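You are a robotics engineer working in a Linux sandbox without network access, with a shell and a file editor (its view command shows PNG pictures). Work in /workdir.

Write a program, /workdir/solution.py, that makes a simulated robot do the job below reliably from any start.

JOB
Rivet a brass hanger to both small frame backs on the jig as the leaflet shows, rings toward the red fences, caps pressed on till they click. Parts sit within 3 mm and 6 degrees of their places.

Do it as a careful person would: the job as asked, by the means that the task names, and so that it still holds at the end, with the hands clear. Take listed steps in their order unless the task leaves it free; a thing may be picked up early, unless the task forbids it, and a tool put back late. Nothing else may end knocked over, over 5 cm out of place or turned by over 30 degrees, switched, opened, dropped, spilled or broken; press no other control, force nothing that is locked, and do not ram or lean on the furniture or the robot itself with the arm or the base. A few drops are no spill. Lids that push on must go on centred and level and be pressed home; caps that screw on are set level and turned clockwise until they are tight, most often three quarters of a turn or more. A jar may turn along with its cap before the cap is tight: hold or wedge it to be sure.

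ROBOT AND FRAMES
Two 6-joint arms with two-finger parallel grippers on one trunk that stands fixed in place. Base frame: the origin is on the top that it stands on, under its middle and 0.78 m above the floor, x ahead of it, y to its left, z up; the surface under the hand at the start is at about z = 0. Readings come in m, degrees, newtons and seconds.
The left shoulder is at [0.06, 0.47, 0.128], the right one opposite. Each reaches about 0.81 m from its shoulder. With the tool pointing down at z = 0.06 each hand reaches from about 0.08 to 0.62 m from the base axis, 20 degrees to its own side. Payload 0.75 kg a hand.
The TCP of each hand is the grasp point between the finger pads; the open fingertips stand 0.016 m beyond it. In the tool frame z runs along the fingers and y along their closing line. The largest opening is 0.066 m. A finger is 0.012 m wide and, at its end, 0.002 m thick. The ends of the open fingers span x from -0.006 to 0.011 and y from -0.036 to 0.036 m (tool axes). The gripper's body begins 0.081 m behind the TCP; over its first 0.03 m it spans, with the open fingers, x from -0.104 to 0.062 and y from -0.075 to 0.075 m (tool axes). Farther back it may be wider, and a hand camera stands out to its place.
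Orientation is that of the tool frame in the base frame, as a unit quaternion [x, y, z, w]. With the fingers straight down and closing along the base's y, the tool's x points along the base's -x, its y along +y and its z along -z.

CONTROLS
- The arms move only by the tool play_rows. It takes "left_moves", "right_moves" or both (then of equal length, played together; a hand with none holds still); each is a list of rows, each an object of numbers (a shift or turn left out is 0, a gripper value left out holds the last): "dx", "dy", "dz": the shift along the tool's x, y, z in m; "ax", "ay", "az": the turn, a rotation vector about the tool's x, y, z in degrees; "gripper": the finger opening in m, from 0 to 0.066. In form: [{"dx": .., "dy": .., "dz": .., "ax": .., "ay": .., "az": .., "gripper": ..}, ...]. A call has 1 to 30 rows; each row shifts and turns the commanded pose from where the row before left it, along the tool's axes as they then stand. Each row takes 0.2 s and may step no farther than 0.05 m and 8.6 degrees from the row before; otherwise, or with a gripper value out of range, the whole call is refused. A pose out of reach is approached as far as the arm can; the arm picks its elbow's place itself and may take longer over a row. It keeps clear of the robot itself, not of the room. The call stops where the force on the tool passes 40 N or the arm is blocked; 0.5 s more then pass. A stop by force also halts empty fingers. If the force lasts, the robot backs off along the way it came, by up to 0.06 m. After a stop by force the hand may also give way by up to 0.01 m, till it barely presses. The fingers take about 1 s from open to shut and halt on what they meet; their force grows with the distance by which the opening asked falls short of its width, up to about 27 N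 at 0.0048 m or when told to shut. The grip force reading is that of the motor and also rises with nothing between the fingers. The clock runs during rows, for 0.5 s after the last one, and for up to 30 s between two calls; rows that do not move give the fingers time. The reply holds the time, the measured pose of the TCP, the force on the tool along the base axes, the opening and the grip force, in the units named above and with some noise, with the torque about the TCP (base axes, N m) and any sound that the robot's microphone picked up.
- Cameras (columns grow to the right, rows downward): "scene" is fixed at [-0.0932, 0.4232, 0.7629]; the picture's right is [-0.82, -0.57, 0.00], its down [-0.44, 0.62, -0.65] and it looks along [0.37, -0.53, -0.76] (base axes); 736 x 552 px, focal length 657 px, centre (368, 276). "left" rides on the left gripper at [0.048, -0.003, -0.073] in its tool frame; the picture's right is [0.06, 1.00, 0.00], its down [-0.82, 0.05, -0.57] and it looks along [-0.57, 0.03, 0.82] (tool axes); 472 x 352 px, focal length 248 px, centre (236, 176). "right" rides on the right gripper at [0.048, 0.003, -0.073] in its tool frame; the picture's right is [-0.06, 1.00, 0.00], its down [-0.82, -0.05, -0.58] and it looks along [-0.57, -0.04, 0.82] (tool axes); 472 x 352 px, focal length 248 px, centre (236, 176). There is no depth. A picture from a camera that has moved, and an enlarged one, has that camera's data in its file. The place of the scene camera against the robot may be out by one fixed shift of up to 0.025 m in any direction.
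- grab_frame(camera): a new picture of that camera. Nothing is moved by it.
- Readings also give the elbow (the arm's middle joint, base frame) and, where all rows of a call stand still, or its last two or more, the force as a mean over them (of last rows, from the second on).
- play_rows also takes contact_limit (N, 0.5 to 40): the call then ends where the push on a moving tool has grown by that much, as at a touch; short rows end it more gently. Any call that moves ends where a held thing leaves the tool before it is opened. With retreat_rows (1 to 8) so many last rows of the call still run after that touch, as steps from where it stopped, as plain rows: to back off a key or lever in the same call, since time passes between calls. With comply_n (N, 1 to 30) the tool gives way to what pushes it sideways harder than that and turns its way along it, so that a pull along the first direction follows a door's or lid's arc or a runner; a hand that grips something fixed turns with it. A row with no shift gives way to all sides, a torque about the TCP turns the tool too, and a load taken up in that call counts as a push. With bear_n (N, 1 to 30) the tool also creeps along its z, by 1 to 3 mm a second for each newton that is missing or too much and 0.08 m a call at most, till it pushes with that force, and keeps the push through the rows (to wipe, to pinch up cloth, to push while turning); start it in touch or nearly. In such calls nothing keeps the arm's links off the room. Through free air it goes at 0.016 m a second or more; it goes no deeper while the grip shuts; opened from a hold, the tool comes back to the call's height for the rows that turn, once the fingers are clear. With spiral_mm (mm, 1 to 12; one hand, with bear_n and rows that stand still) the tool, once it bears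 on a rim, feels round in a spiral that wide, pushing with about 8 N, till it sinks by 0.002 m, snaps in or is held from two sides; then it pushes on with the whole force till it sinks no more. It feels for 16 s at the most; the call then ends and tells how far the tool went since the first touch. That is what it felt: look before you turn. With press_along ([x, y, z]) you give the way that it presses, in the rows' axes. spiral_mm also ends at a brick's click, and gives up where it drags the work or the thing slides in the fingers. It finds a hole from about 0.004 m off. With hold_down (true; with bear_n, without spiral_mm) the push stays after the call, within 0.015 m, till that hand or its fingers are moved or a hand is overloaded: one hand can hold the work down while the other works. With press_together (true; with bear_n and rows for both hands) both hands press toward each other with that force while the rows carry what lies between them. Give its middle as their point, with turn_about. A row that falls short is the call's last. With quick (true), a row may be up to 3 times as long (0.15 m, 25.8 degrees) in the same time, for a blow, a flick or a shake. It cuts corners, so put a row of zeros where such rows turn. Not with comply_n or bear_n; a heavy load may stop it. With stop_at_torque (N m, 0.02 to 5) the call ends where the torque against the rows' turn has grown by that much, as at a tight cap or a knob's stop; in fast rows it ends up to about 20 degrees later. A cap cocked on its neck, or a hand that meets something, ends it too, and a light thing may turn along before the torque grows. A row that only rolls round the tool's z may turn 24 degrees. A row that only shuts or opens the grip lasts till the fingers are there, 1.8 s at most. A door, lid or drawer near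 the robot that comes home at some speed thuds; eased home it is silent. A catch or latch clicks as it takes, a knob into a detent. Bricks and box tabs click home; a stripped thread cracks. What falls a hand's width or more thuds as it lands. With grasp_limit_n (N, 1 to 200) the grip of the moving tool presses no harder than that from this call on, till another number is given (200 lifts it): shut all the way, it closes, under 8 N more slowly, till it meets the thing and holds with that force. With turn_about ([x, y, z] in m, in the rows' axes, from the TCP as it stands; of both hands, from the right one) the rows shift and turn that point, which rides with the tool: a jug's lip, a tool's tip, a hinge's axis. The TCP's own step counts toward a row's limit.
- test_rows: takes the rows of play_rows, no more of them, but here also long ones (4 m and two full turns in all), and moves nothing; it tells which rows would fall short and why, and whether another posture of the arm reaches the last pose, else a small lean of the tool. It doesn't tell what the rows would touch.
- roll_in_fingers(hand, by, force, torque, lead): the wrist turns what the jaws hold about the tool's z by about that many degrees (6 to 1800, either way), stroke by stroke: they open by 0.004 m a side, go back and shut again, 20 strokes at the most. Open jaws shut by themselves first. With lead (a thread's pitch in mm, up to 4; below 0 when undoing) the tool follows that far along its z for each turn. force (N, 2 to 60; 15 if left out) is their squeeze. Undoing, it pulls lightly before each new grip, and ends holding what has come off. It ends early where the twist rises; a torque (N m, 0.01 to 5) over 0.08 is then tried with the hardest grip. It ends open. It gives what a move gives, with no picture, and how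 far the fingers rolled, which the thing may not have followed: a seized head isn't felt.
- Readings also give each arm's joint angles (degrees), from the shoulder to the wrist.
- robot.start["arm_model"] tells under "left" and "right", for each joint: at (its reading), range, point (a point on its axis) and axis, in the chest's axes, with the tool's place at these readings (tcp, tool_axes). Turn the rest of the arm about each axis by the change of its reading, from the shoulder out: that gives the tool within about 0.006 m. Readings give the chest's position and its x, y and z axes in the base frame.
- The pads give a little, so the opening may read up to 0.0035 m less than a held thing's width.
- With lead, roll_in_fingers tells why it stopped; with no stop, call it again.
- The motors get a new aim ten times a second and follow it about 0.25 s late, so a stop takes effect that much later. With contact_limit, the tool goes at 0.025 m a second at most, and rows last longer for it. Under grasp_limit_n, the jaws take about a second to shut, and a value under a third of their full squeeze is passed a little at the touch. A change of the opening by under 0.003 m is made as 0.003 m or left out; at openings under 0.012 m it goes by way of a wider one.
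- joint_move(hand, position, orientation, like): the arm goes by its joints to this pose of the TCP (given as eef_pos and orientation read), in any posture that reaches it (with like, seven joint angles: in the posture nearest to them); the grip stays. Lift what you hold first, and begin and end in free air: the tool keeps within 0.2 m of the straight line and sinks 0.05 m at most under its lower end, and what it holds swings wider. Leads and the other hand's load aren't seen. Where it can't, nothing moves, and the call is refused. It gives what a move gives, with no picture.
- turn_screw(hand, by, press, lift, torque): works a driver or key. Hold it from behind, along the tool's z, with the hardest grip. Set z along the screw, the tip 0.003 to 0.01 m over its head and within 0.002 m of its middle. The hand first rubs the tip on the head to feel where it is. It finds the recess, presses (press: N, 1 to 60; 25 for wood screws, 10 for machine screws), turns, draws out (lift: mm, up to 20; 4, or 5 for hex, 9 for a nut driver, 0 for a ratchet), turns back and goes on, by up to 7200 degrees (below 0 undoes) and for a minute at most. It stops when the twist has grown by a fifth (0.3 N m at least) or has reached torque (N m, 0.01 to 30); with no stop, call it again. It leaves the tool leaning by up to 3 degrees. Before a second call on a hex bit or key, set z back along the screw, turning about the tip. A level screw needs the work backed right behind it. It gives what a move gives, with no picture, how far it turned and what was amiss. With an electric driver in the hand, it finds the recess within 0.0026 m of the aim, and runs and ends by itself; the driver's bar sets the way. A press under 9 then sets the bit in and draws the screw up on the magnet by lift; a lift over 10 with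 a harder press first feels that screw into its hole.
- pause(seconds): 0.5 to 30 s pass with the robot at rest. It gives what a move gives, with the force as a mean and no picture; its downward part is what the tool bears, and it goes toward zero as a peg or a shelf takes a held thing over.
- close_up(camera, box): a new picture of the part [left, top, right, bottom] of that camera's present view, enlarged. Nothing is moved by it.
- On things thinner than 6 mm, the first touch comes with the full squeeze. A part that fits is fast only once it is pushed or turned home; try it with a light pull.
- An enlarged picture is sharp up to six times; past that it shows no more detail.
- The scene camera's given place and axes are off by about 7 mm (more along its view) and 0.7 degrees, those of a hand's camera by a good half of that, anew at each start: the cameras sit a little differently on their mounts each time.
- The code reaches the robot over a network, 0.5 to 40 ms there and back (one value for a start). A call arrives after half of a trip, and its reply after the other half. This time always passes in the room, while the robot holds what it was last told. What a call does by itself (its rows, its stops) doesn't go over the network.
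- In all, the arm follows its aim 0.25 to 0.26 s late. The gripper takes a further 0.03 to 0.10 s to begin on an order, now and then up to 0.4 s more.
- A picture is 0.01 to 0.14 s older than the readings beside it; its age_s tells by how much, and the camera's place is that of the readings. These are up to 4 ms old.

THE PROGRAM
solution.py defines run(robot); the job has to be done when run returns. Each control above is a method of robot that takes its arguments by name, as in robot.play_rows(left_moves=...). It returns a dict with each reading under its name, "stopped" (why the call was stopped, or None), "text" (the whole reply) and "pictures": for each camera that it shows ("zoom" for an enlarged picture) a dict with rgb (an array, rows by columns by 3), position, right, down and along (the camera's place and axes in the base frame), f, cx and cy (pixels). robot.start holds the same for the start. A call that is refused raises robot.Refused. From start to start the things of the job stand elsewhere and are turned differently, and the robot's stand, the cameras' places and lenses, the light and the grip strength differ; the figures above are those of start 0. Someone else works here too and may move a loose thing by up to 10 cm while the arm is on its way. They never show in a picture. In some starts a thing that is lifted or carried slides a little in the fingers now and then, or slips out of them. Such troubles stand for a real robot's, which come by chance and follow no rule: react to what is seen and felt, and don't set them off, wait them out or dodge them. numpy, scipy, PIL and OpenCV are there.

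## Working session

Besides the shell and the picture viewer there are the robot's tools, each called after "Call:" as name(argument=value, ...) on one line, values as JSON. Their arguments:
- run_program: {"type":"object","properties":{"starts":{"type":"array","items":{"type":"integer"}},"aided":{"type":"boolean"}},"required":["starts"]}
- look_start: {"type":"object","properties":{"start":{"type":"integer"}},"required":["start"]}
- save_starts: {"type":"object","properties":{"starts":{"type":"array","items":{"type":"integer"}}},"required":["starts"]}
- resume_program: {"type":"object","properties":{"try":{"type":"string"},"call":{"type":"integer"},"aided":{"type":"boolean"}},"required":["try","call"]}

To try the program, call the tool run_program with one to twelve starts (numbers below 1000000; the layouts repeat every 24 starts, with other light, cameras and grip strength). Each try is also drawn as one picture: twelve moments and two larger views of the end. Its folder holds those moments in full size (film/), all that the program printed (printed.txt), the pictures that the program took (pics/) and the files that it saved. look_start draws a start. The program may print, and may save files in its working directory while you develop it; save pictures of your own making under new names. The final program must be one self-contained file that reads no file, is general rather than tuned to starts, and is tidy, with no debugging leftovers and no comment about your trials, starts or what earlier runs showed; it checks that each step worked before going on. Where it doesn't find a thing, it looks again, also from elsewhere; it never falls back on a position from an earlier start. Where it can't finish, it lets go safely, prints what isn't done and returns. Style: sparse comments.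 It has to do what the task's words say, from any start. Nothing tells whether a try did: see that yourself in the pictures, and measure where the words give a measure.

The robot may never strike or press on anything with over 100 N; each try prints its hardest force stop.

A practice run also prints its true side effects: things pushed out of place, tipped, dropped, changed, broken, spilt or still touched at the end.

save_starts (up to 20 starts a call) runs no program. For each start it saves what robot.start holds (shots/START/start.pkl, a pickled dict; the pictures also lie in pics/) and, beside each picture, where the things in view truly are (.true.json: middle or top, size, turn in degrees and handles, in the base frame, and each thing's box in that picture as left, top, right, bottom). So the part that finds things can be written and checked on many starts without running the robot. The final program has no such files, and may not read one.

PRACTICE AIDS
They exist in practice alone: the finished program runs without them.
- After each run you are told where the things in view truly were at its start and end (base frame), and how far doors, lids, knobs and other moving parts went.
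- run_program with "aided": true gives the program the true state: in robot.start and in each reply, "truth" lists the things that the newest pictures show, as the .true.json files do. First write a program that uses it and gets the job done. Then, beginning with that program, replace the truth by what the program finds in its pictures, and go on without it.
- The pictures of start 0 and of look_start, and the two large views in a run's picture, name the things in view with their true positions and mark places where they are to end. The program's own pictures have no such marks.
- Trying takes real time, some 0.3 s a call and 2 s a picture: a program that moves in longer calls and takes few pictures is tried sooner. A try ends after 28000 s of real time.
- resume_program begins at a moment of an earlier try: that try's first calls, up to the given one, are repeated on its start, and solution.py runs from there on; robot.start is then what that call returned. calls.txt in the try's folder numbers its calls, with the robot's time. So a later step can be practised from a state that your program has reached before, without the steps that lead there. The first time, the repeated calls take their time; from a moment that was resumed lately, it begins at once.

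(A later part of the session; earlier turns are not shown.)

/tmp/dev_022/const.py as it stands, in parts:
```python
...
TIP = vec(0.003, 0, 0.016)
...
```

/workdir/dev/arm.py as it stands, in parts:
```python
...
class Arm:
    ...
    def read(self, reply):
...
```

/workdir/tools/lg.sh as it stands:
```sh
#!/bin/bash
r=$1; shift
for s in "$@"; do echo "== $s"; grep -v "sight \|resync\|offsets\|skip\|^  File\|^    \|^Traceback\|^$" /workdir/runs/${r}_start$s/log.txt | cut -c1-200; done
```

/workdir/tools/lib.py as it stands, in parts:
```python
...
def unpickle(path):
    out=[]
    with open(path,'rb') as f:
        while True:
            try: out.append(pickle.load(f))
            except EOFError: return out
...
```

```bash
cd /workdir; export OMP_NUM_THREADS=1; cat > tools/track.py <<'E'
import os; os.environ['MODS']='geo const arm'
exec(open('/workdir/tools/lib.py').read())
run,name=sys.argv[1:3]; lo,hi=(map(int,sys.argv[3:5]) if len(sys.argv)>3 else (0,99999))
R=unpickle(f'/workdir/runs/{run}/record.pkl'); jig=np.array([o for o in R[0]['truth'] if o['name']=='riveting jig'][0]['centre'])*(1,1,0)
seen={}
for i in range(1,len(R)):
    if not R[i][2].get('pictures') or not lo<=i<=hi: continue
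    for o in R[i][2].get('truth') or []:
        if o['name']==name: seen.setdefault((tuple(((o['centre']-jig)*1e3).round().astype(int).tolist()),o['tilt'],o.get('yaw')),[]).append(i)
for k,v in seen.items(): print(k,v[:3],'..',v[-1],len(v))
E
python3 tools/track.py 023_start10 "press rivet"; echo; python3 tools/track.py 023_start13 "press rivet"; echo;  python3 tools/track.py 023_start8 "press rivet" 100 200; echo; python3 tools/track.py 023_start10 "wooden caddy"; tools/lg.sh 023 12 | awk -F'[][]' '$2>=305 && $2<=357' | cut -c1-170
```

```text
((58, 300, 19), 0, -6.0) [3, 4, 9] .. 173 84
((-139, -31, 19), 0, 131.0) [3, 4, 9] .. 147 75
((-139, -31, 41), 0, 131.0) [149] .. 149 1
((45, -53, 73), 1, 116.0) [152, 153] .. 153 2
((40, -64, 53), 1, 116.0) [157] .. 157 1
((40, -64, 53), 0, 116.0) [162, 167, 168] .. 2086 1201
((83, 227, 19), 0, -1.0) [176, 179, 182] .. 2177 1221
((40, -63, 53), 1, 117.0) [2093, 2094, 2157] .. 2157 3
((40, -63, 53), 0, 117.0) [2103, 2104, 2107] .. 2165 21
((41, -64, 53), 0, 117.0) [2177] .. 2177 1

((-24, 378, 7), 0, -113.0) [3, 4, 9] .. 219 115
((-72, -334, 19), 0, 61.0) [3, 4, 9] .. 70 21
((-50, -240, 19), 0, 70.0) [73, 76, 79] .. 2365 1434
((-24, 378, 7), 0, -114.0) [225] .. 225 1
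((-25, 379, 30), 0, -114.0) [227] .. 227 1
((-25, 64, 55), 0, 169.0) [236, 241, 246] .. 246 3
((-26, 62, 74), 1, 169.0) [248] .. 248 1
((46, -51, 76), 1, 155.0) [251, 252] .. 252 2
((40, -64, 53), 1, 155.0) [261] .. 261 1
((39, -64, 53), 0, 155.0) [266, 271, 272] .. 2253 1306
((39, -64, 54), 6, 155.0) [2267, 2268] .. 2268 2
((39, -64, 53), 0, 154.0) [2277, 2278, 2281] .. 2296 8
((40, -64, 53), 0, 154.0) [2305, 2310, 2313] .. 2335 11
((39, -64, 53), 1, 154.0) [2343] .. 2343 1
((39, -64, 53), 0, 153.0) [2348, 2351, 2365] .. 2365 3

((-136, 264, 19), 0, 95.0) [100, 110, 115] .. 139 17
((46, -54, 72), 1, -20.0) [100] .. 100 1
((40, -64, 53), 1, -20.0) [110] .. 110 1
((40, -64, 53), 0, -20.0) [115, 120, 121] .. 196 31
((-106, 216, 19), 0, 96.0) [149, 152, 156] .. 166 7
((-106, 217, 19), 0, 96.0) [170] .. 170 1
((-106, 217, 44), 0, 96.0) [172] .. 172 1
((49, 70, 69), 1, -54.0) [176, 177] .. 177 2
((40, 63, 53), 1, -54.0) [186] .. 186 1
((40, 63, 53), 0, -54.0) [191, 194, 195] .. 196 4

((195, -463, 33), 0, -66.0) [40, 43, 47] .. 464 174
((198, -467, 33), 0, -64.0) [473, 478, 480] .. 844 176
((198, -468, 33), 0, -64.0) [848, 851, 858] .. 1171 167
((205, -469, 33), 0, -64.0) [1178, 1184, 1185] .. 1521 180
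((205, -470, 33), 0, -64.0) [1524, 1527, 1533] .. 1912 177
((216, -473, 33), 0, -64.0) [1939, 1940, 1941] .. 1984 17
((219, -473, 33), 0, -64.0) [1988, 1991, 1999] .. 2149 19
[307] poise 2 [-0.38 -0.36 -0.3 ] elbow 123
[310] down [ 0.13 -0.47 -1.76] stub 0.92 [-0.04  0.15  0.01] hole 0.92 [ 0.11 -0.7  -1.77]
[321] inspect back 0.77 [-1.34  0.23 -0.34] [ 0.28 -0.22 -0.07] 0.93 [ 39.28 -63.99  60.5 ]
[321] ----- set_hanger 1
[326] inspect hanger 0.7 [-0.93  0.39 -0.06] [0.   0.04 0.02]
[329] pick left hanger 0 0 0 False seen 0.68 [-0.15  0.02 -0.47]
[331] poise 1 [ 0.22  0.77 -0.35] elbow 115
[332] at [-0.6  -0.36  0.22]
[334] in hand 0.5 0.0171 [-0.58  0.29 -0.07] free 0.52 [-0.37 -0.06  0.78] [-1.  0. -0.] hanger z27 t0 d1 z26
[336] in hand 0.67 0.0171 [ 0.22 -0.   -0.1 ] free 0.71 [-0.19 -0.06  0.35] [-1. -0. -0.] hanger z52 t0 d1 z50
[336] TROUBLE no clear way for the left hand ['set_hanger', 'set_on', 'travel']
[345] inspect hanger 0.06 [-0.78 -0.91  2.78] [2.84 3.02 0.25]
[348] inspect hanger 0.05 [ 0.27 -1.28 -0.5 ] [ 0.53 -0.27  0.15]
[348] ----- set_hanger 1
[351] inspect hanger 0.11 [-1.85  4.75 -0.  ] [-0.   -0.   -0.02]
[354] survey left [107.54 229.25 248.92] -179
[357] identify hanger [0.55] [ -2.34 203.76  49.98] 0 hanger z51 t0 d1
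```

```bash
cd /workdir; export OMP_NUM_THREADS=1; cat > tools/calls.py <<'E'
import os; os.environ['MODS']='geo const arm'
exec(open('/workdir/tools/lib.py').read())
run=sys.argv[1]; lo,hi=map(int,sys.argv[2:4])
R=unpickle(f'/workdir/runs/{run}/record.pkl'); jig=np.array([o for o in R[0]['truth'] if o['name']=='riveting jig'][0]['centre'])*(1,1,0)
for i in range(lo,hi+1):
    n,k,r=R[i]
    if n=='test_rows': print(i,'test',r['text'][:170]); continue
    if n!='play_rows': print(i,n,k.get('camera')); continue
    s='left' if 'left_moves' in k else 'right'; Rm=Rotation.from_quat(r[s+'_orientation']).as_matrix()
    print(i,s,len(k[s+'_moves']),'tip',((r[s+'_eef_pos']+Rm@TIP-jig)*1e3).round(1),'z',Rm[:,2],'x',Rm[:,0],'F',np.round(r[s+'_force']),'q',np.round(np.delete(r[s+'_joint angles'],2)),'w',r[s+'_gripper_width'],(r['stopped'] or '')[:20])
E
python3 tools/calls.py 023_start10 461 473; python3 tools/calls.py 023_start10 1172 1176; grep -B3 "^\[470\]" runs/023_start10/log.txt; echo; python3 tools/calls.py 023_start20 500 514; grep "pick left cap\|REPLY\|resync" runs/023_start20/log.txt | cut -c1-100;  python3 tools/calls.py 023_start12 335 340; python3 tools/calls.py 023_start8 448 453; tools/lg.sh 023 8 | awk -F'[][]' '$2>=450 && $2<=490' | cut -c1-170
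```

```text
461 close_up right
462 close_up right
463 close_up right
464 close_up right
465 test every row is in reach
466 right 19 tip [ 205.8 -532.7   50.8] z [ 0.04  0.06 -1.  ] x [-0.8  -0.59 -0.07] F [-9.  6. 17.] q [-18.  22.  90.   5.  66. -56.] w 0.0648 
467 test every row is in reach
468 right 5 tip [ 207.  -534.8   50.1] z [ 0.05  0.06 -1.  ] x [-0.8  -0.6  -0.08] F [-0.  4. 31.] q [-18.  22.  91.   5.  65. -57.] w 0.0645 
469 test every row is in reach
470 right 5 tip [ 206.6 -534.    50.7] z [ 0.05  0.06 -1.  ] x [-0.8  -0.6  -0.08] F [-2.  1.  4.] q [-18.  22.  91.   5.  66. -57.] w 0.0654 stopped in row 5 (ri
471 test every row is in reach
472 right 17 tip [ 191.6 -545.1   85.7] z [ 0.01  0.07 -1.  ] x [-0.07 -1.   -0.07] F [-1.  1. -4.] q [ -20.   19.   89.    4.   73. -107.] w 0.0657 
473 close_up right
1172 test every row is in reach
1173 right 19 tip [ 226.  -424.1   65.3] z [ 0.04  0.06 -1.  ] x [-0.99  0.11 -0.04] F [-19.   4.  30.] q [-4. 21. 89.  4. 67.  1.] w 0.0651 
1174 test every row is in reach
1175 right 5 tip [ 226.1 -424.2   65.5] z [ 0.04  0.06 -1.  ] x [-0.99  0.1  -0.04] F [0. 1. 8.] q [-4. 21. 89.  4. 67.  0.] w 0.0654 stopped in row 3 (ri
1176 test every row is in reach
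[464] identify rivet [0.22 0.3 ] [ 236.51 -395.22    4.72] 110 -
[466] resync right [-0.79  0.98  0.91 -0.23 -0.55 -0.07]
[468] resync right [-0.62  1.03  0.68 -0.2   0.26  0.57]
[470] REPLY stopped in row 5 (right hand): the force on the tool passed its limit at 41 N (the readings are from after the stop); the commanded pose is now the measured one None

500 test every row is in reach
501 left 13 tip [ 83.7 373.4  24.2] z [ 0.06  0.5  -0.86] x [0.05 0.86 0.5 ] F [ 2. -2.  3.] q [ 42.  20. 107. -26.  73. -40.] w 0.0258 
502 close_up left
503 left 8 tip [ 83.4 372.6   8.9] z [ 0.09  0.48 -0.87] x [0.1  0.87 0.49] F [-6.  5.  9.] q [ 42.  21. 109. -26.  69. -41.] w 0.0264 
504 left 8 tip [ 83.2 371.2   8.6] z [ 0.08  0.48 -0.87] x [0.1  0.87 0.49] F [-9.  4. 19.] q [ 42.  21. 109. -26.  69. -41.] w 0.0268 
505 left 8 tip [ 83.  371.5   8.5] z [ 0.08  0.48 -0.87] x [0.09 0.87 0.48] F [-7.  3. 18.] q [ 42.  21. 109. -26.  69. -41.] w 0.0268 
506 left 8 tip [ 83.3 371.4   8.6] z [ 0.08  0.48 -0.87] x [0.09 0.87 0.48] F [-8.  2. 24.] q [ 42.  21. 109. -26.  69. -41.] w 0.0272 
507 left 8 tip [ 83.3 371.3   8.7] z [ 0.09  0.48 -0.87] x [0.09 0.87 0.48] F [-10.   3.  25.] q [ 42.  21. 109. -26.  69. -41.] w 0.0272 
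508 left 8 tip [ 83.4 371.4   8.7] z [ 0.09  0.48 -0.87] x [0.09 0.87 0.49] F [-11.   4.  28.] q [ 42.  21. 109. -26.  69. -40.] w 0.0272 
509 left 8 tip [ 83.4 371.4   8.6] z [ 0.09  0.48 -0.87] x [0.09 0.87 0.49] F [-13.   5.  30.] q [ 42.  21. 109. -26.  69. -40.] w 0.0276 
510 left 8 tip [ 83.6 371.5   8.5] z [ 0.08  0.48 -0.87] x [0.09 0.87 0.48] F [-14.   6.  34.] q [ 42.  21. 109. -26.  69. -41.] w 0.0278 
511 left 8 tip [ 83.7 371.3   8.6] z [ 0.09  0.48 -0.87] x [0.1  0.87 0.48] F [-15.   5.  35.] q [ 42.  21. 109. -26.  69. -41.] w 0.0278 
512 left 8 tip [ 82.9 371.3   8.6] z [ 0.09  0.48 -0.87] x [0.09 0.87 0.49] F [-0. -1.  4.] q [ 42.  21. 109. -26.  69. -41.] w 0.0264 stopped in row 6 (le
513 left 3 tip [ 84.2 371.5   8.8] z [ 0.09  0.48 -0.87] x [0.1  0.87 0.49] F [-0. -1.  0.] q [ 42.  21. 109. -26.  69. -41.] w 0.0372 
514 left 6 tip [ 84.  371.7  28.8] z [ 0.09  0.48 -0.87] x [0.1  0.87 0.49] F [ 1.  0. -4.] q [ 42.  18. 108. -26.  72. -42.] w 0.0372 
[30] resync right [-0.33 -0.94  0.55  0.3  -0.63  0.01]
[37] resync right [ 1.06  0.58 -0.4  -0.79  0.48  0.97]
[39] resync left [-0.17 -1.15  1.27  0.65 -0.84 -0.49]
[62] resync left [ 1.36  1.02 -0.58 -0.82  0.61  1.24]
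[100] resync right [ 1.01  0.83 -0.53 -1.07  0.4   1.  ]
[127] resync left [-0.02 -1.08  0.66  0.06 -0.4  -0.15]
[128] resync left [-0.02  1.19 -0.73 -0.13  0.48  0.21]
[156] resync right [ 0.04 -1.61  1.28  0.49 -0.93  0.03]
[161] resync left [ 1.05 -0.57  0.31  0.36  0.02  0.07]
[185] resync right [ 1.05  0.56 -0.75 -1.19  0.67  1.36]
[262] resync left [ 1.15  0.65 -0.93 -1.15  1.18  1.2 ]
[300] resync left [ 1.21  1.47 -0.85 -0.98  0.51  1.21]
[335] resync right [ 1.05  0.58 -0.87 -1.18  0.99  1.38]
[364] resync right [ 0.12 -1.33  2.32  0.09 -1.31 -0.01]
[408] REPLY None snap
[414] resync right [ 0.99  0.87 -0.41 -1.15  0.31  1.02]
[416] resync left [ 0.27 -1.13  0.21 -0.05 -0.31  0.18]
[431] pick left cap 90 -89 25 False seen 0.49 [0.02 0.07 0.02]
[443] REPLY stopped in row 8 (left hand): the force on the tool passed its limit at 40 N (the readin
[447] resync left [ 0.2  -1.3   1.69  0.5  -0.97 -0.25]
[450] resync left [ 0.04  0.37 -1.07 -0.    0.7   0.08]
[467] pick left cap 90 91 25 False seen 0.6 [0.27 0.25 0.12]
[468] resync left [-0.18  0.41  0.05  0.12 -0.36  1.07]
[478] REPLY stopped in row 7 (left hand): the force on the tool passed its limit at 40 N (the readin
[483] resync left [ 0.16 -0.91  0.67  0.38 -0.59 -0.02]
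[486] resync left [-0.02  0.37 -1.11  0.    0.68  0.09]
[490] resync left [-0.08  1.06 -0.36 -0.32  0.14  0.  ]
[502] pick left cap 90 -88 25 False seen 0.52 [ 0.21 -0.08  0.02]
[512] REPLY stopped in row 6 (left hand): the force on the tool passed its limit at 40 N (the readin
[516] resync left [ 0.22 -1.48  1.85  0.51 -1.19 -0.13]
[538] pick left cap 90 91 25 False seen 0.61 [ 0.27 -0.08  0.1 ]
[548] REPLY stopped in row 6 (left hand): the force on the tool passed its limit at 40 N (the readin
[553] resync left [ 0.3  -1.12  1.15  0.48 -0.79 -0.21]
[560] resync left [-0.09  1.05 -0.44 -0.68  0.29  0.24]
[575] pick left cap 90 91 25 False seen 0.59 [0.57 0.06 0.09]
[586] REPLY stopped in row 5 (left hand): the force on the tool passed its limit at 40 N (the readin
[591] resync left [ 0.25 -1.54  1.79  0.43 -1.09 -0.08]
[598] resync left [-0.02  1.08 -0.43 -0.53  0.53  0.2 ]
[613] pick left cap 90 91 25 False seen 0.59 [ 0.48 -0.01  0.11]
[623] REPLY stopped in row 5 (left hand): the force on the tool passed its limit at 40 N (the readin
[628] resync left [ 0.25 -1.9   2.49  0.53 -1.59 -0.04]
[634] resync left [ 0.9   1.41 -0.95 -1.18  0.77  1.32]
335 left 6 tip [ -4.6 305.1  44.3] z [-0.01  0.04 -1.  ] x [-1.    0.08  0.01] F [ 1. -1. -5.] q [ 40.   9. 112.  -2.  61.  37.] w 0.0171 
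336 close_up left
337 left 3 tip [ -4.4 304.9  44.7] z [-0.    0.04 -1.  ] x [-1.    0.08  0.01] F [ 1.  0. -5.] q [ 40.   9. 112.  -2.  61.  37.] w 0.0171 
338 test every row is in reach
339 left 14 tip [  1.7 212.7  62.1] z [ 0.01  0.06 -1.  ] x [-1.    0.07 -0.  ] F [ 1. -2.  3.] q [50. 19. 94. -2. 70. 46.] w 0.0171 
340 left 6 tip [ -2.6 208.4  48.4] z [ 0.    0.05 -1.  ] x [-1.    0.09  0.  ] F [ 1. -0.  2.] q [50. 20. 95. -2. 67. 46.] w 0.0171 
448 test every row is in reach
449 left 29 tip [145.2 194.7  43.6] z [ 0.02 -0.06 -1.  ] x [ 0.02  1.   -0.06] F [-4.  4.  0.] q [ 42.  31.  77.   2.  68. -50.] w 0.066 
450 close_up left
451 test every row is in reach
452 left 22 tip [ 37.8  50.3 107.2] z [ 0.01 -0.05 -1.  ] x [-0.75  0.66 -0.04] F [-4.  9. -1.] q [61. 40. 49.  1. 88. 19.] w 0.066 
453 close_up left
[450] identify cap [0.57 0.37] [148.27 212.38   5.  ] 0 cap z5 t0 d2
[450] found [148.27 212.38   5.  ] 0
[450] TROUBLE the cap is out of reach ['set_cap', 'fetch', 'pick']
[453] inspect cap 0.22 [-2.84 -0.56 -0.23] [3.54 0.42 0.01]
[456] inspect cap 0.25 [-1.64  1.21 -0.09] [ 3.2  -2.57  0.  ]
[456] ----- set_cap 1
[458] survey left [ 56.77 286.96 251.77] -45
[461] identify cap [0.5  0.24] [149.18 211.65   5.01] 0 cap z5 t0 d1
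[464] identify cap [0.58 0.36] [148.51 212.23   4.98] 0 cap z5 t0 d1
[464] found [148.51 212.23   4.98] 0
[468] pick left cap 0 180 0 False seen 0.67 [-0.22  0.09 -0.33]
[474] poise 5 [-0.71  0.55  0.8 ] elbow 83
[475] at [-0.85  0.51 -0.02]
[477] in hand 0.7 0.0132 [ 0.08 -0.05 -0.07] free 0.72 [0.22 0.03 0.63] [0. 1. 0.] cap z5 t0 d2 z5
[479] in hand 0.63 0.0132 [-0.   -0.01 -0.06] free 0.63 [0.13 0.01 0.26] [ 0.  1. -0.] cap z28 t0 d1 z28
[483] target 0.66 [-0.49 -0.16  0.01]
[484] in hand 0.61 0.0132 [ 0.06 -0.02  0.  ] free 0.62 [ 0.01 -0.03  0.13] [-1. -0. -0.] cap z79 t1 d0 z79
```

```bash
cd /workdir; ls; wc -l dev/*.py; cat tools/mk.sh; cat dev/geo.py dev/const.py dev/dbg.py
```

```text
__pycache__
dev
pics
runs
shots
solution.py
start0
tools
  295 dev/arm.py
   44 dev/arm0.py
  173 dev/backs.py
   46 dev/base0.py
   10 dev/const.py
   62 dev/dbg.py
  125 dev/geo.py
  226 dev/job.py
  160 dev/plan.py
  101 dev/search.py
   52 dev/setup.py
  180 dev/shapes.py
  225 dev/small.py
  140 dev/vis.py
   37 dev/x1.py
   24 dev/x2.py
   31 dev/x3.py
   31 dev/x4.py
   57 dev/x5.py
   50 dev/x6.py
   17 dev/x7.py
 2086 total
#!/bin/bash
cd /workdir/dev; cat geo.py const.py dbg.py arm.py vis.py shapes.py plan.py setup.py small.py search.py backs.py job.py "$@" > ../solution.py; python3 -m py_compile ../solution.py
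import copy
import itertools

import cv2
import numpy as np
from scipy.optimize import least_squares
from scipy.spatial.transform import Rotation

X, Y, Z = np.eye(3)


def vec(*a):
    return np.array(a, float)


def unit(v):
    return v / np.linalg.norm(v, axis=-1, keepdims=True)


def rot(v):
    return Rotation.from_rotvec(v).as_matrix()


def turn(axis, degrees):
    return rot(np.radians(degrees) * np.asarray(axis, float))


def rotvec(R):
    return Rotation.from_matrix(R).as_rotvec()


def pose(R, p):
    T = np.eye(4)
    T[:3, :3], T[:3, 3] = R, p
    return T


def spot(*P):
    return pose(np.eye(3), P)


def inv(T):
    return pose(T[:3, :3].T, -T[:3, :3].T @ T[:3, 3])


def apply(T, P):
    return np.asarray(P) @ T[:3, :3].T + T[:3, 3]


def nudge(x):
    return pose(rot(x[3:6]), x[:3])


def box_points(lo, hi, step):
    axes = [np.linspace(a, b, 2 + int((b - a) / step)) for a, b in zip(lo, hi)]
    P = np.stack(np.meshgrid(*axes), -1).reshape(-1, 3)
    return P[np.any((P == lo) | (P == hi), 1)]


class View:
    """A picture with its camera pose T (camera to base frame)."""

    def __init__(self, picture):
        axes = np.column_stack([picture[k] for k in ("right", "down", "along")])
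        u, _, vt = np.linalg.svd(axes)
        self.T = pose(u @ vt, picture["position"])
        self.f = picture["f"]
        self.c = vec(picture["cx"] - 0.5, picture["cy"] - 0.5)
        self.rgb = np.asarray(picture["rgb"], np.float32)
        self.size, self.fingers = vec(*self.rgb.shape[1::-1]), []

    def pixel(self, C):
        return self.c + self.f * C[..., :2] / np.maximum(C[..., 2:], 1e-3)

    def project(self, P):
        return self.pixel(apply(inv(self.T), P))

    def ray(self, uv):
        d = (np.asarray(uv, float) - self.c) / self.f
        return np.concatenate([d, np.ones_like(d[..., :1])], -1) @ self.T[:3, :3].T

    def on_level(self, uv, z):
        d = self.ray(uv)
        return self.T[:3, 3] + d * (z - self.T[2, 3]) / d[..., 2:]

    def clear(self, margin):
        """1 where the picture is at least margin pixels away from the fingers."""
        mask = np.ones(self.rgb.shape[:2], np.uint8)
        for finger in self.fingers:
            hull = cv2.convexHull(np.clip(self.pixel(finger), -2e4, 2e4).round().astype(np.int32))
            cv2.fillConvexPoly(mask, hull, 0)
        return cv2.erode(mask, np.ones((2 * int(margin) + 3,) * 2, np.uint8)).astype(np.float32)

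    def inside(self, uv, margin=2):
        return np.all((uv > margin) & (uv < self.size - 1 - margin), -1)


def sample(image, uv):
    flat = np.asarray(uv, np.float32).reshape(-1, 2)
    pad = -len(flat) % 1024
    grid = np.vstack([flat, np.zeros((pad, 2), np.float32)]).reshape(-1, 1024, 2)
    out = cv2.remap(image, grid, None, cv2.INTER_LINEAR, borderMode=cv2.BORDER_REPLICATE)
    return out.reshape((-1,) + image.shape[2:])[:len(flat)].reshape(uv.shape[:-1] + image.shape[2:])


def edge(points, tangents, colour):
    """Rows of point, tangent and the way the colour changes toward the tangent's left (zero: any way)."""
    return np.hstack([points, np.broadcast_to(tangents, points.shape), np.broadcast_to(colour, points.shape)])


def segment(a, b, step=0.005, colour=0):
    a, b = np.asarray(a, float), np.asarray(b, float)
    n = max(2, int(np.linalg.norm(b - a) / step))
    return edge(a + (np.arange(n)[:, None] + 0.5) / n * (b - a), unit(b - a), colour)


def rectangle(x0, x1, y0, y1, z, step=0.005, colour=0):
    c = [(x0, y0, z), (x1, y0, z), (x1, y1, z), (x0, y1, z)]
    return np.vstack([segment(c[i], c[(i + 1) % 4], step, colour) for i in range(4)])


def circle(centre, radius, n=24, colour=0):
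    a = np.arange(n) * 2 * np.pi / n
    out = np.column_stack([np.cos(a), np.sin(a), 0 * a])
    return edge(centre + radius * out, np.cross(Z, out), colour)

# Lengths in metres. The working frame has its origin on the table under the jig's middle, x toward the fences.
BOARD_Z, ANVIL_Z, ANVIL_Y, ANVIL_HALF = 0.012, 0.048, 0.064, 0.028
POCKET_X, POCKET_R, BACK_Z, TIP_Z = 0.04, 0.0078, 0.051, 0.0605
STAND_Y, POST_Y, POST_Z, PEG_X = 0.205, 0.302, 0.024, -0.018
FLOORS = (-0.007, 0, BOARD_Z, 0.018, ANVIL_Z, BACK_Z)
TIP = vec(0.003, 0, 0.016)
STEEL, RED, WOOD = unit(vec((-0.6, 0.3, 1), (1, -0.7, -0.3), (1, -0.25, -0.4)))
OPEN, SPARE = 0.066, 0.011
JOINT_STIFFNESS = vec(43, 265, 227, 10.4, 37, 10.4)


import pickle, time, traceback
np.set_printoptions(precision=2, suppress=True, linewidth=200)
LOGFILE, RECORD = [], []
def log(*a):
    if not LOGFILE: LOGFILE.append(open('log.txt', 'w'))
    print(f"[{len(RECORD)}]", *a, file=LOGFILE[0], flush=True)


class Recorder:
    def __init__(self, robot):
        self.robot, self.start, self.Refused, self.truth = robot, robot.start, robot.Refused, robot.start.get("truth")
        self.file, self.seen = open("record.pkl", "wb"), {}
        pickle.dump(robot.start, self.file)

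    def __getattr__(self, name):
        def call(**k):
            reply = getattr(self.robot, name)(**k)
            RECORD.append(name)
            light = dict(reply, pictures={n: dict(p, rgb=None) for n, p in (reply.get("pictures") or {}).items()})
            pickle.dump((name, k, light), self.file); self.file.flush()
            self.truth = reply.get("truth") or self.truth
            for o in reply.get("truth") or []:
                self.seen = {k: v for k, v in self.seen.items() if k[0] != o["name"] or np.linalg.norm(np.subtract(k[1], o["centre"])) > 0.01}
                self.seen[o["name"], tuple(o["centre"])] = o
            if reply.get("stopped") or reply.get("heard"):
                log("REPLY", reply.get("stopped"), reply.get("heard"))
            return reply
        return call


def keep(name, thing):
    with open("kept.pkl", "ab") as f:
        pickle.dump((len(RECORD), name, thing), f)


def keep_view(name, view, extra=None):
    keep(name, (dict(vars(view), rgb=cv2.imencode('.png', view.rgb.astype(np.uint8))[1]), extra))


KNOWN = {}
def true_things(robot, *names):
    jig = np.array([o for o in robot.start["truth"] if o["name"] == "riveting jig"][0]["centre"]) * (1, 1, 0)
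    for o in robot.start["truth"] * (not KNOWN) + robot.truth:
        KNOWN[o["name"], tuple(np.round(o["centre"], 2))] = o
    return [(o, np.array(o["centre"]) - jig) for o in KNOWN.values() if o["name"] in names]


SEEN = {}
def truth_near(robot, C):
    if not robot.start.get("truth"):
        return ""
    jig = np.array([o for o in robot.start["truth"] if o["name"] == "riveting jig"][0]["centre"]) * (1, 1, 0)
    things = [(np.linalg.norm((np.array(o["centre"]) - jig - C)[:2]), o) for o in robot.seen.values() if o["name"] in ("press rivet", "rivet cap", "brass hanger")]
    d, o = min(things, key=lambda t: t[0], default=(1, None))
    return f"{o['name'].split()[1]} z{o['centre'][2] * 1e3:.0f} t{o['tilt']} d{d * 1e3:.0f}" if d < 0.015 else "-"


def diagnose(arm, view, shape, T):
    score, F = recognise(view, shape, [T], 0.003, FREE)
    return f"free {score:.2f} {gap(T, F)[:3] * 1e3} {np.degrees(gap(T, F)[3:]).round()} {truth_near(arm.robot, apply(T, shape.middle))} z{apply(T, shape.middle)[2] * 1e3:.0f}"
```

```bash
cd /workdir; cat dev/arm.py
```

```text
class Trouble(Exception):
    """A step did not work out."""


def gap(A, B):
    return np.concatenate([B[:3, 3] - A[:3, 3], rotvec(B[:3, :3] @ A[:3, :3].T)])


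def between(A, B, step, swing):
    e = gap(A, B)
    n = int(max(1, np.ceil(np.linalg.norm(e[:3]) / step), np.ceil(np.linalg.norm(e[3:]) / swing)))
    return [pose(rot(t * e[3:]) @ A[:3, :3], A[:3, 3] + t * e[:3]) for t in np.arange(1, n + 1) / n]


def shifted(T, d):
    return pose(T[:3, :3], T[:3, 3] + d)


def tip_at(R, P, point=TIP):
    return pose(R, P - R @ point)


def facing(yaw, lean=0.0, roll=0.0):
    """Tool axes: down, leaning by so many degrees toward the heading yaw, rolled about the fingers."""
    return turn(Z, yaw) @ turn(Y, 180 - lean) @ turn(Z, roll)


class Kinematics:
    def __init__(self, start, side):
        model = start["arm_model"][side]
        self.used = [i for i, (lo, hi) in enumerate(model["range"]) if hi > lo]
        chest = pose(np.eye(3), start["chest position"])
        self.at = np.radians(model["at"])[self.used]
        self.limits = np.radians(model["range"])[self.used]
        self.axes = unit(np.array(model["axis"])[self.used])
        self.points = apply(chest, np.array(model["point"])[self.used])
        u, _, vt = np.linalg.svd(np.array(model["tool_axes"]).T)
        self.tool = chest @ pose(u @ vt, model["tcp"])
        self.skew = np.array([np.cross(np.eye(3), a) for a in self.axes])

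    def chain(self, q):
        R, p, axes, points = np.eye(3), np.zeros(3), [], []
        for a, c, K, d in zip(self.axes, self.points, self.skew, q - self.at):
            axes.append(R @ a)
            points.append(R @ c + p)
            R = R @ (np.eye(3) + np.sin(d) * K + (1 - np.cos(d)) * K @ K)
            p = points[-1] - R @ c
        return np.array(axes), np.array(points), pose(R, p) @ self.tool

    def forward(self, q):
        return self.chain(q)[2]

    def jacobian(self, q):
        axes, points, T = self.chain(q)
        return np.vstack([np.cross(axes, T[:3, 3] - points).T, axes.T]), T

    def inverse(self, T, q):
        for _ in range(40):
            J, now = self.jacobian(q)
            e = gap(now, T)
            if np.abs(e).max() < 1e-6:
                return q
            step = np.linalg.solve(J.T @ J + 1e-6 * np.eye(6), J.T @ e)
            q = q + step * min(1, 0.4 / np.abs(step).max())
        return None

    def allows(self, q, margin=0.05):
        return bool(np.all((q > self.limits[:, 0] + margin) & (q < self.limits[:, 1] - margin)))


class Arm:
    """One arm, in the frame of the jig. Its joints stick, so commands lead by a learnt dead band."""

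    def __init__(self, robot, side):
        self.robot, self.side = robot, side
        self.sign = 1 if side == "left" else -1
        self.kin = Kinematics(robot.start, side)
        self.base = self.stand = np.eye(4)
        self.pair, self.held, self.clicks = [self], None, 0
        self.offsets, self.errors, self.sightings = np.zeros(6), np.zeros(18), []
        self.read(robot.start)
        self.aim = self.kin.forward(self.q)
        self.lens = View(robot.start["pictures"][side])
        self.mount = self.given_mount = inv(self.aim) @ self.lens.T
        self.band = np.radians([0.1, 0.5, 0.25, 0.1, 0.1, 0.1])
        self.doubt = np.array([np.diag(np.radians([0.3, b]) ** 2) for b in (0.05, 0.2, 0.1, 0.05, 0.05, 0.05)])

    def read(self, reply):
        get = lambda name: reply[f"{self.side}_{name}"]
        q = np.radians(get("joint angles"))[self.kin.used]
        J, T = self.kin.jacobian(q)
        e = gap(T, pose(Rotation.from_quat(get("orientation")).as_matrix(), get("eef_pos")))
        weight = vec(15, 15, 15, 1, 1, 1)
        A = np.vstack([J * weight[:, None], np.eye(6)])
        self.q = q + np.linalg.lstsq(A, np.r_[e * weight, np.zeros(6)], rcond=None)[0]
        self.force = np.array(reply.get(f"{self.side}_mean force", get("force")))
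        self.width = get("gripper_width")
        self.clicks += any(sound in str(reply.get("heard")) for sound in ("snap", "click"))

    def call(self, control, **options):
        try:
            return getattr(self.robot, control)(**options)
        except self.robot.Refused as refusal:
            raise Trouble(f"the robot refused: {refusal}") from refusal

    def play(self, rows, **options):
        """Both arms take in the reply, for an idle arm creeps too."""
        reply = self.call("play_rows", **{f"{self.side}_moves": rows}, **options)
        for arm in self.pair:
            arm.read(reply)
        return reply

    def tool(self, q=None):
        return self.base @ self.kin.forward((self.q if q is None else q) + self.offsets)

    def solve(self, T, near=None):
        q = self.kin.inverse(inv(self.base) @ T, (self.q if near is None else near) + self.offsets)
        return q - self.offsets if q is not None and self.kin.allows(q - self.offsets) else None

    def posture(self, T):
        """The joint angles for a pose, with the elbow up and the wrist bent away from its dead centre."""
        local = inv(self.base) @ T
        wrist = apply(local, (0, 0, -0.2)) - self.kin.points[0]
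        heading = -self.sign * np.arctan2(wrist[1], wrist[0])
        for roll in (0, 1.5, -1.5):
            q = self.kin.inverse(local, vec(heading, 0.1, 1.4, roll, 1.4, 0))
            if q is not None:
                q = (q + np.pi) % (2 * np.pi) - np.pi
                if q[4] < 0:
                    q[3:] = q[3] - np.copysign(np.pi, q[3]), -q[4], q[5] - np.copysign(np.pi, q[5])
                if self.kin.allows(q - self.offsets, 0.09) and q[4] > 0.25:
                    return q - self.offsets
        return None

    def rise(self, q, by):
        path = [q]
        for P in between(self.tool(q), shifted(self.tool(q), by * Z), 0.02, 1) if by > 0 else []:
            q = self.solve(P, q)
            if q is None or q[4] < 0.15:
                break
            path.append(q)
        return path

    def rows(self, poses):
        steps = [inv(A) @ B for A, B in zip([self.aim] + poses, poses)]
        values = [np.r_[D[:3, 3], np.degrees(rotvec(D[:3, :3]))].round(8).tolist() for D in steps]
        return [dict(zip(("dx", "dy", "dz", "ax", "ay", "az"), row)) for row in values]

    def can(self, path, onward):
        """Whether the robot itself would let the arm run through these joint positions, with leeway at the onward ones."""
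        leeway = [shifted(self.kin.forward(q), 0.006 * (d - Z / 2)) for q in onward for d in (X, Y, -X, -Y)]
        poses = [self.kin.forward(q) for q in path[::-1][::1 + len(path) // (30 - len(leeway))][::-1]] + leeway
        text = self.call("test_rows", **{f"{self.side}_moves": self.rows(poses)})["text"]
        keep("can", text)
        return "every row is in reach" in text

    def send(self, aims, grip=None):
        """Play joint aims; gives why the arm stopped short, if it did."""
        poses = [self.aim]
        for q in aims:
            poses += between(poses[-1], self.kin.forward(q), 0.048, 0.145)
        for i in range(1, len(poses), 30):
            rows = self.rows(poses[i:i + 30])
            if grip is not None:
                rows[0]["gripper"] = float(grip)
            reply = self.play(rows)
            self.aim = poses[i:i + 30][-1]
            stop = reply["stopped"] or "out of reach" * ("out of reach" in reply["text"])
            if stop:
                self.aim = self.kin.forward(self.q)
                self.doubt[:, 0, 0] += np.radians(1) ** 2
                return stop
        return None

    def follow(self, path, grip=None, free=True):
        """Run through joint positions; free says that nothing is touched, so the miss is all friction."""
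        start = last = self.q
        before = ([start] + path)[-2]
        if np.abs(path[-1] - before).max() > 0.03:
            path = path[:-1] + [before + t * (path[-1] - before) for t in (0.6, 0.9, 1)]
        aims, way = [], np.zeros(6)
        for q in path:
            moving = np.abs(q - last) > 1e-4
            way = np.where(moving, np.sign(q - last), way)
            last = np.where(moving, q, last)
            aims.append(q + way * self.band)
        stop = self.send(aims + [aims[-1]] * 3, grip)
        if stop:
            raise Trouble(f"the {self.side} arm was stopped: {stop}")
        if free:
            self.learn(start, path[-1], way)

    def learn(self, start, goal, way):
        """Share the miss between the dead band and an error in the pose taken to be commanded."""
        miss, drift = goal - self.q, np.zeros(6)
        keep("learn", (self.side, start, goal, self.q, way, self.band.copy()))
        if np.abs(miss).max() > 0.015:
            log("resync", self.side, np.degrees(miss))
            self.doubt[:, 0, 0] += miss ** 2
        self.doubt[:, 0, 0] += (0.01 * np.linalg.norm(goal - start)) ** 2 + np.radians(0.05) ** 2
        self.doubt[:, 1, 1] += np.radians(0.005) ** 2
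        for j in np.flatnonzero(way):
            h = vec(1, way[j])
            gain = self.doubt[j] @ h / (h @ self.doubt[j] @ h + np.radians(0.08) ** 2)
            drift[j] = gain[0] * miss[j]
            self.band[j] = np.clip(self.band[j] + gain[1] * miss[j], 0, 0.03)
            self.doubt[j] -= np.outer(gain, h @ self.doubt[j])
        self.aim = self.kin.forward(self.kin.inverse(self.aim, goal) - drift)

    def line(self, T, step=0.03, start=None):
        q = self.q if start is None else start
        path = []
        for P in between(self.tool(q), T, step, 4 * step + 0.01):
            q = self.solve(P, q)
            if q is None:
                raise Trouble(f"the {self.side} arm cannot reach")
            path.append(q)
        return path

    def move(self, T, step=0.03, grip=None, free=True):
        self.follow(self.line(T, step), grip, free)

    def poise(self, T, point, above, within, sway=2):
        """Hover with a point of the tool right over where T has it; gives the joints as a function of that height.

        Small steps and reversals stick, so each try is a hop along a slope on which every joint keeps moving.
        """
        goal, P = self.line(T)[-1], apply(T, point)
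        joints = lambda axis, h: self.solve(tip_at(turn(axis, sway * h / 0.008) @ T[:3, :3], P + h * Z, point), goal)
        ends = [(joints(axis, 0.008), joints(axis, -0.008)) for axis in unit(box_points(-np.ones(3), np.ones(3), 1.1))]
        curves = [((a - b) / 0.016, (a + b - 2 * goal) / 2 / 0.008 ** 2) for a, b in ends if a is not None and b is not None]
        if not curves:
            raise Trouble(f"the {self.side} arm cannot reach")
        slope, bend = max(curves, key=lambda c: np.min(np.abs(c[0] / self.band.clip(0.002))[:5]))
        at = lambda height: goal + height * slope + height ** 2 * bend
        for k in range(12):
            self.follow([at(above + 0.007)] * 2 + [at(above)])
            miss = apply(self.tool(), point) - P - above * Z
            if np.linalg.norm(miss * (1, 1, 0.5)) < within * (1 + k / 10):
                break
        log("poise", k, miss * 1e3, "elbow", round(np.degrees(goal[2])))
        return at

    def press(self, point, force):
        """Bear straight down with a point of the tool: each soft joint is led by its share of the load."""
        J, T = self.kin.jacobian(self.q)
        down = -force * inv(self.base)[:3, 2]
        lead = J.T @ np.r_[down, np.cross(T[:3, :3] @ point, down)] / JOINT_STIFFNESS
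        return self.send([self.q + lead] * 4)

    def grip(self, width, limit=200):
        self.play([{"gripper": float(width)}, {}, {}], grasp_limit_n=limit)
        return self.width

    def view(self, picture):
        view = View(picture)
        view.T = self.tool() @ self.mount
        view.fingers = np.split(apply(inv(self.mount), finger_points(self.width)), 2)
        return view

    def look(self):
        return self.view(self.call("grab_frame", camera=self.side)["pictures"][self.side])

    def zoom(self, P, radius):
        """An enlarged picture round a point."""
        C = apply(inv(self.tool() @ self.mount), P)
        size = self.lens.size
        half = np.clip(radius * self.lens.f / C[2], size[1] / 12, size[1] / 2) * size / size[1]
        middle = np.clip(self.lens.pixel(C), half, size - half)
        return self.enlarge(np.r_[middle - half, middle + half])

    def enlarge(self, box):
        box = np.round(box).astype(int).tolist()
        return self.view(self.call("close_up", camera=self.side, box=box)["pictures"]["zoom"])

    def calibrate(self, camera, information, q=None):
        """Add a sighting of the camera's true pose, at joints q or else in the tool's frame, and refit the arm."""
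        floor = np.diag(vec(2e-4, 2e-4, 2e-4, 1e-3, 1e-3, 1e-3) ** 2)
        weight = np.linalg.cholesky(np.linalg.inv(np.linalg.inv(information) + floor)).T
        self.sightings.append((q, camera, weight))
        spread = np.r_[0.01, 0.01, 0.01, 0.05, 0.05, 0.05, [0.004] * 3, [0.007] * 3, 0.02, 0.02, 0.003, 0.01, 0.01, 0.03]

        def misfit(x):
            self.offsets, self.mount, self.base = x[:6], self.given_mount @ nudge(x[6:12]), self.stand @ nudge(x[12:])
            out = [x / spread]
            for joints, seen, w in self.sightings:
                D = inv(seen) @ (self.mount if joints is None else self.tool(joints) @ self.mount)
                out.append(w @ np.r_[D[:3, 3], rotvec(D[:3, :3])])
            return np.concatenate(out)

        self.errors = least_squares(misfit, self.errors, loss="soft_l1", f_scale=2, x_scale=spread).x
        log("sight", self.side, "miss", round(np.linalg.norm(misfit(self.errors)[-6:]), 1))
        misfit(self.errors)
```

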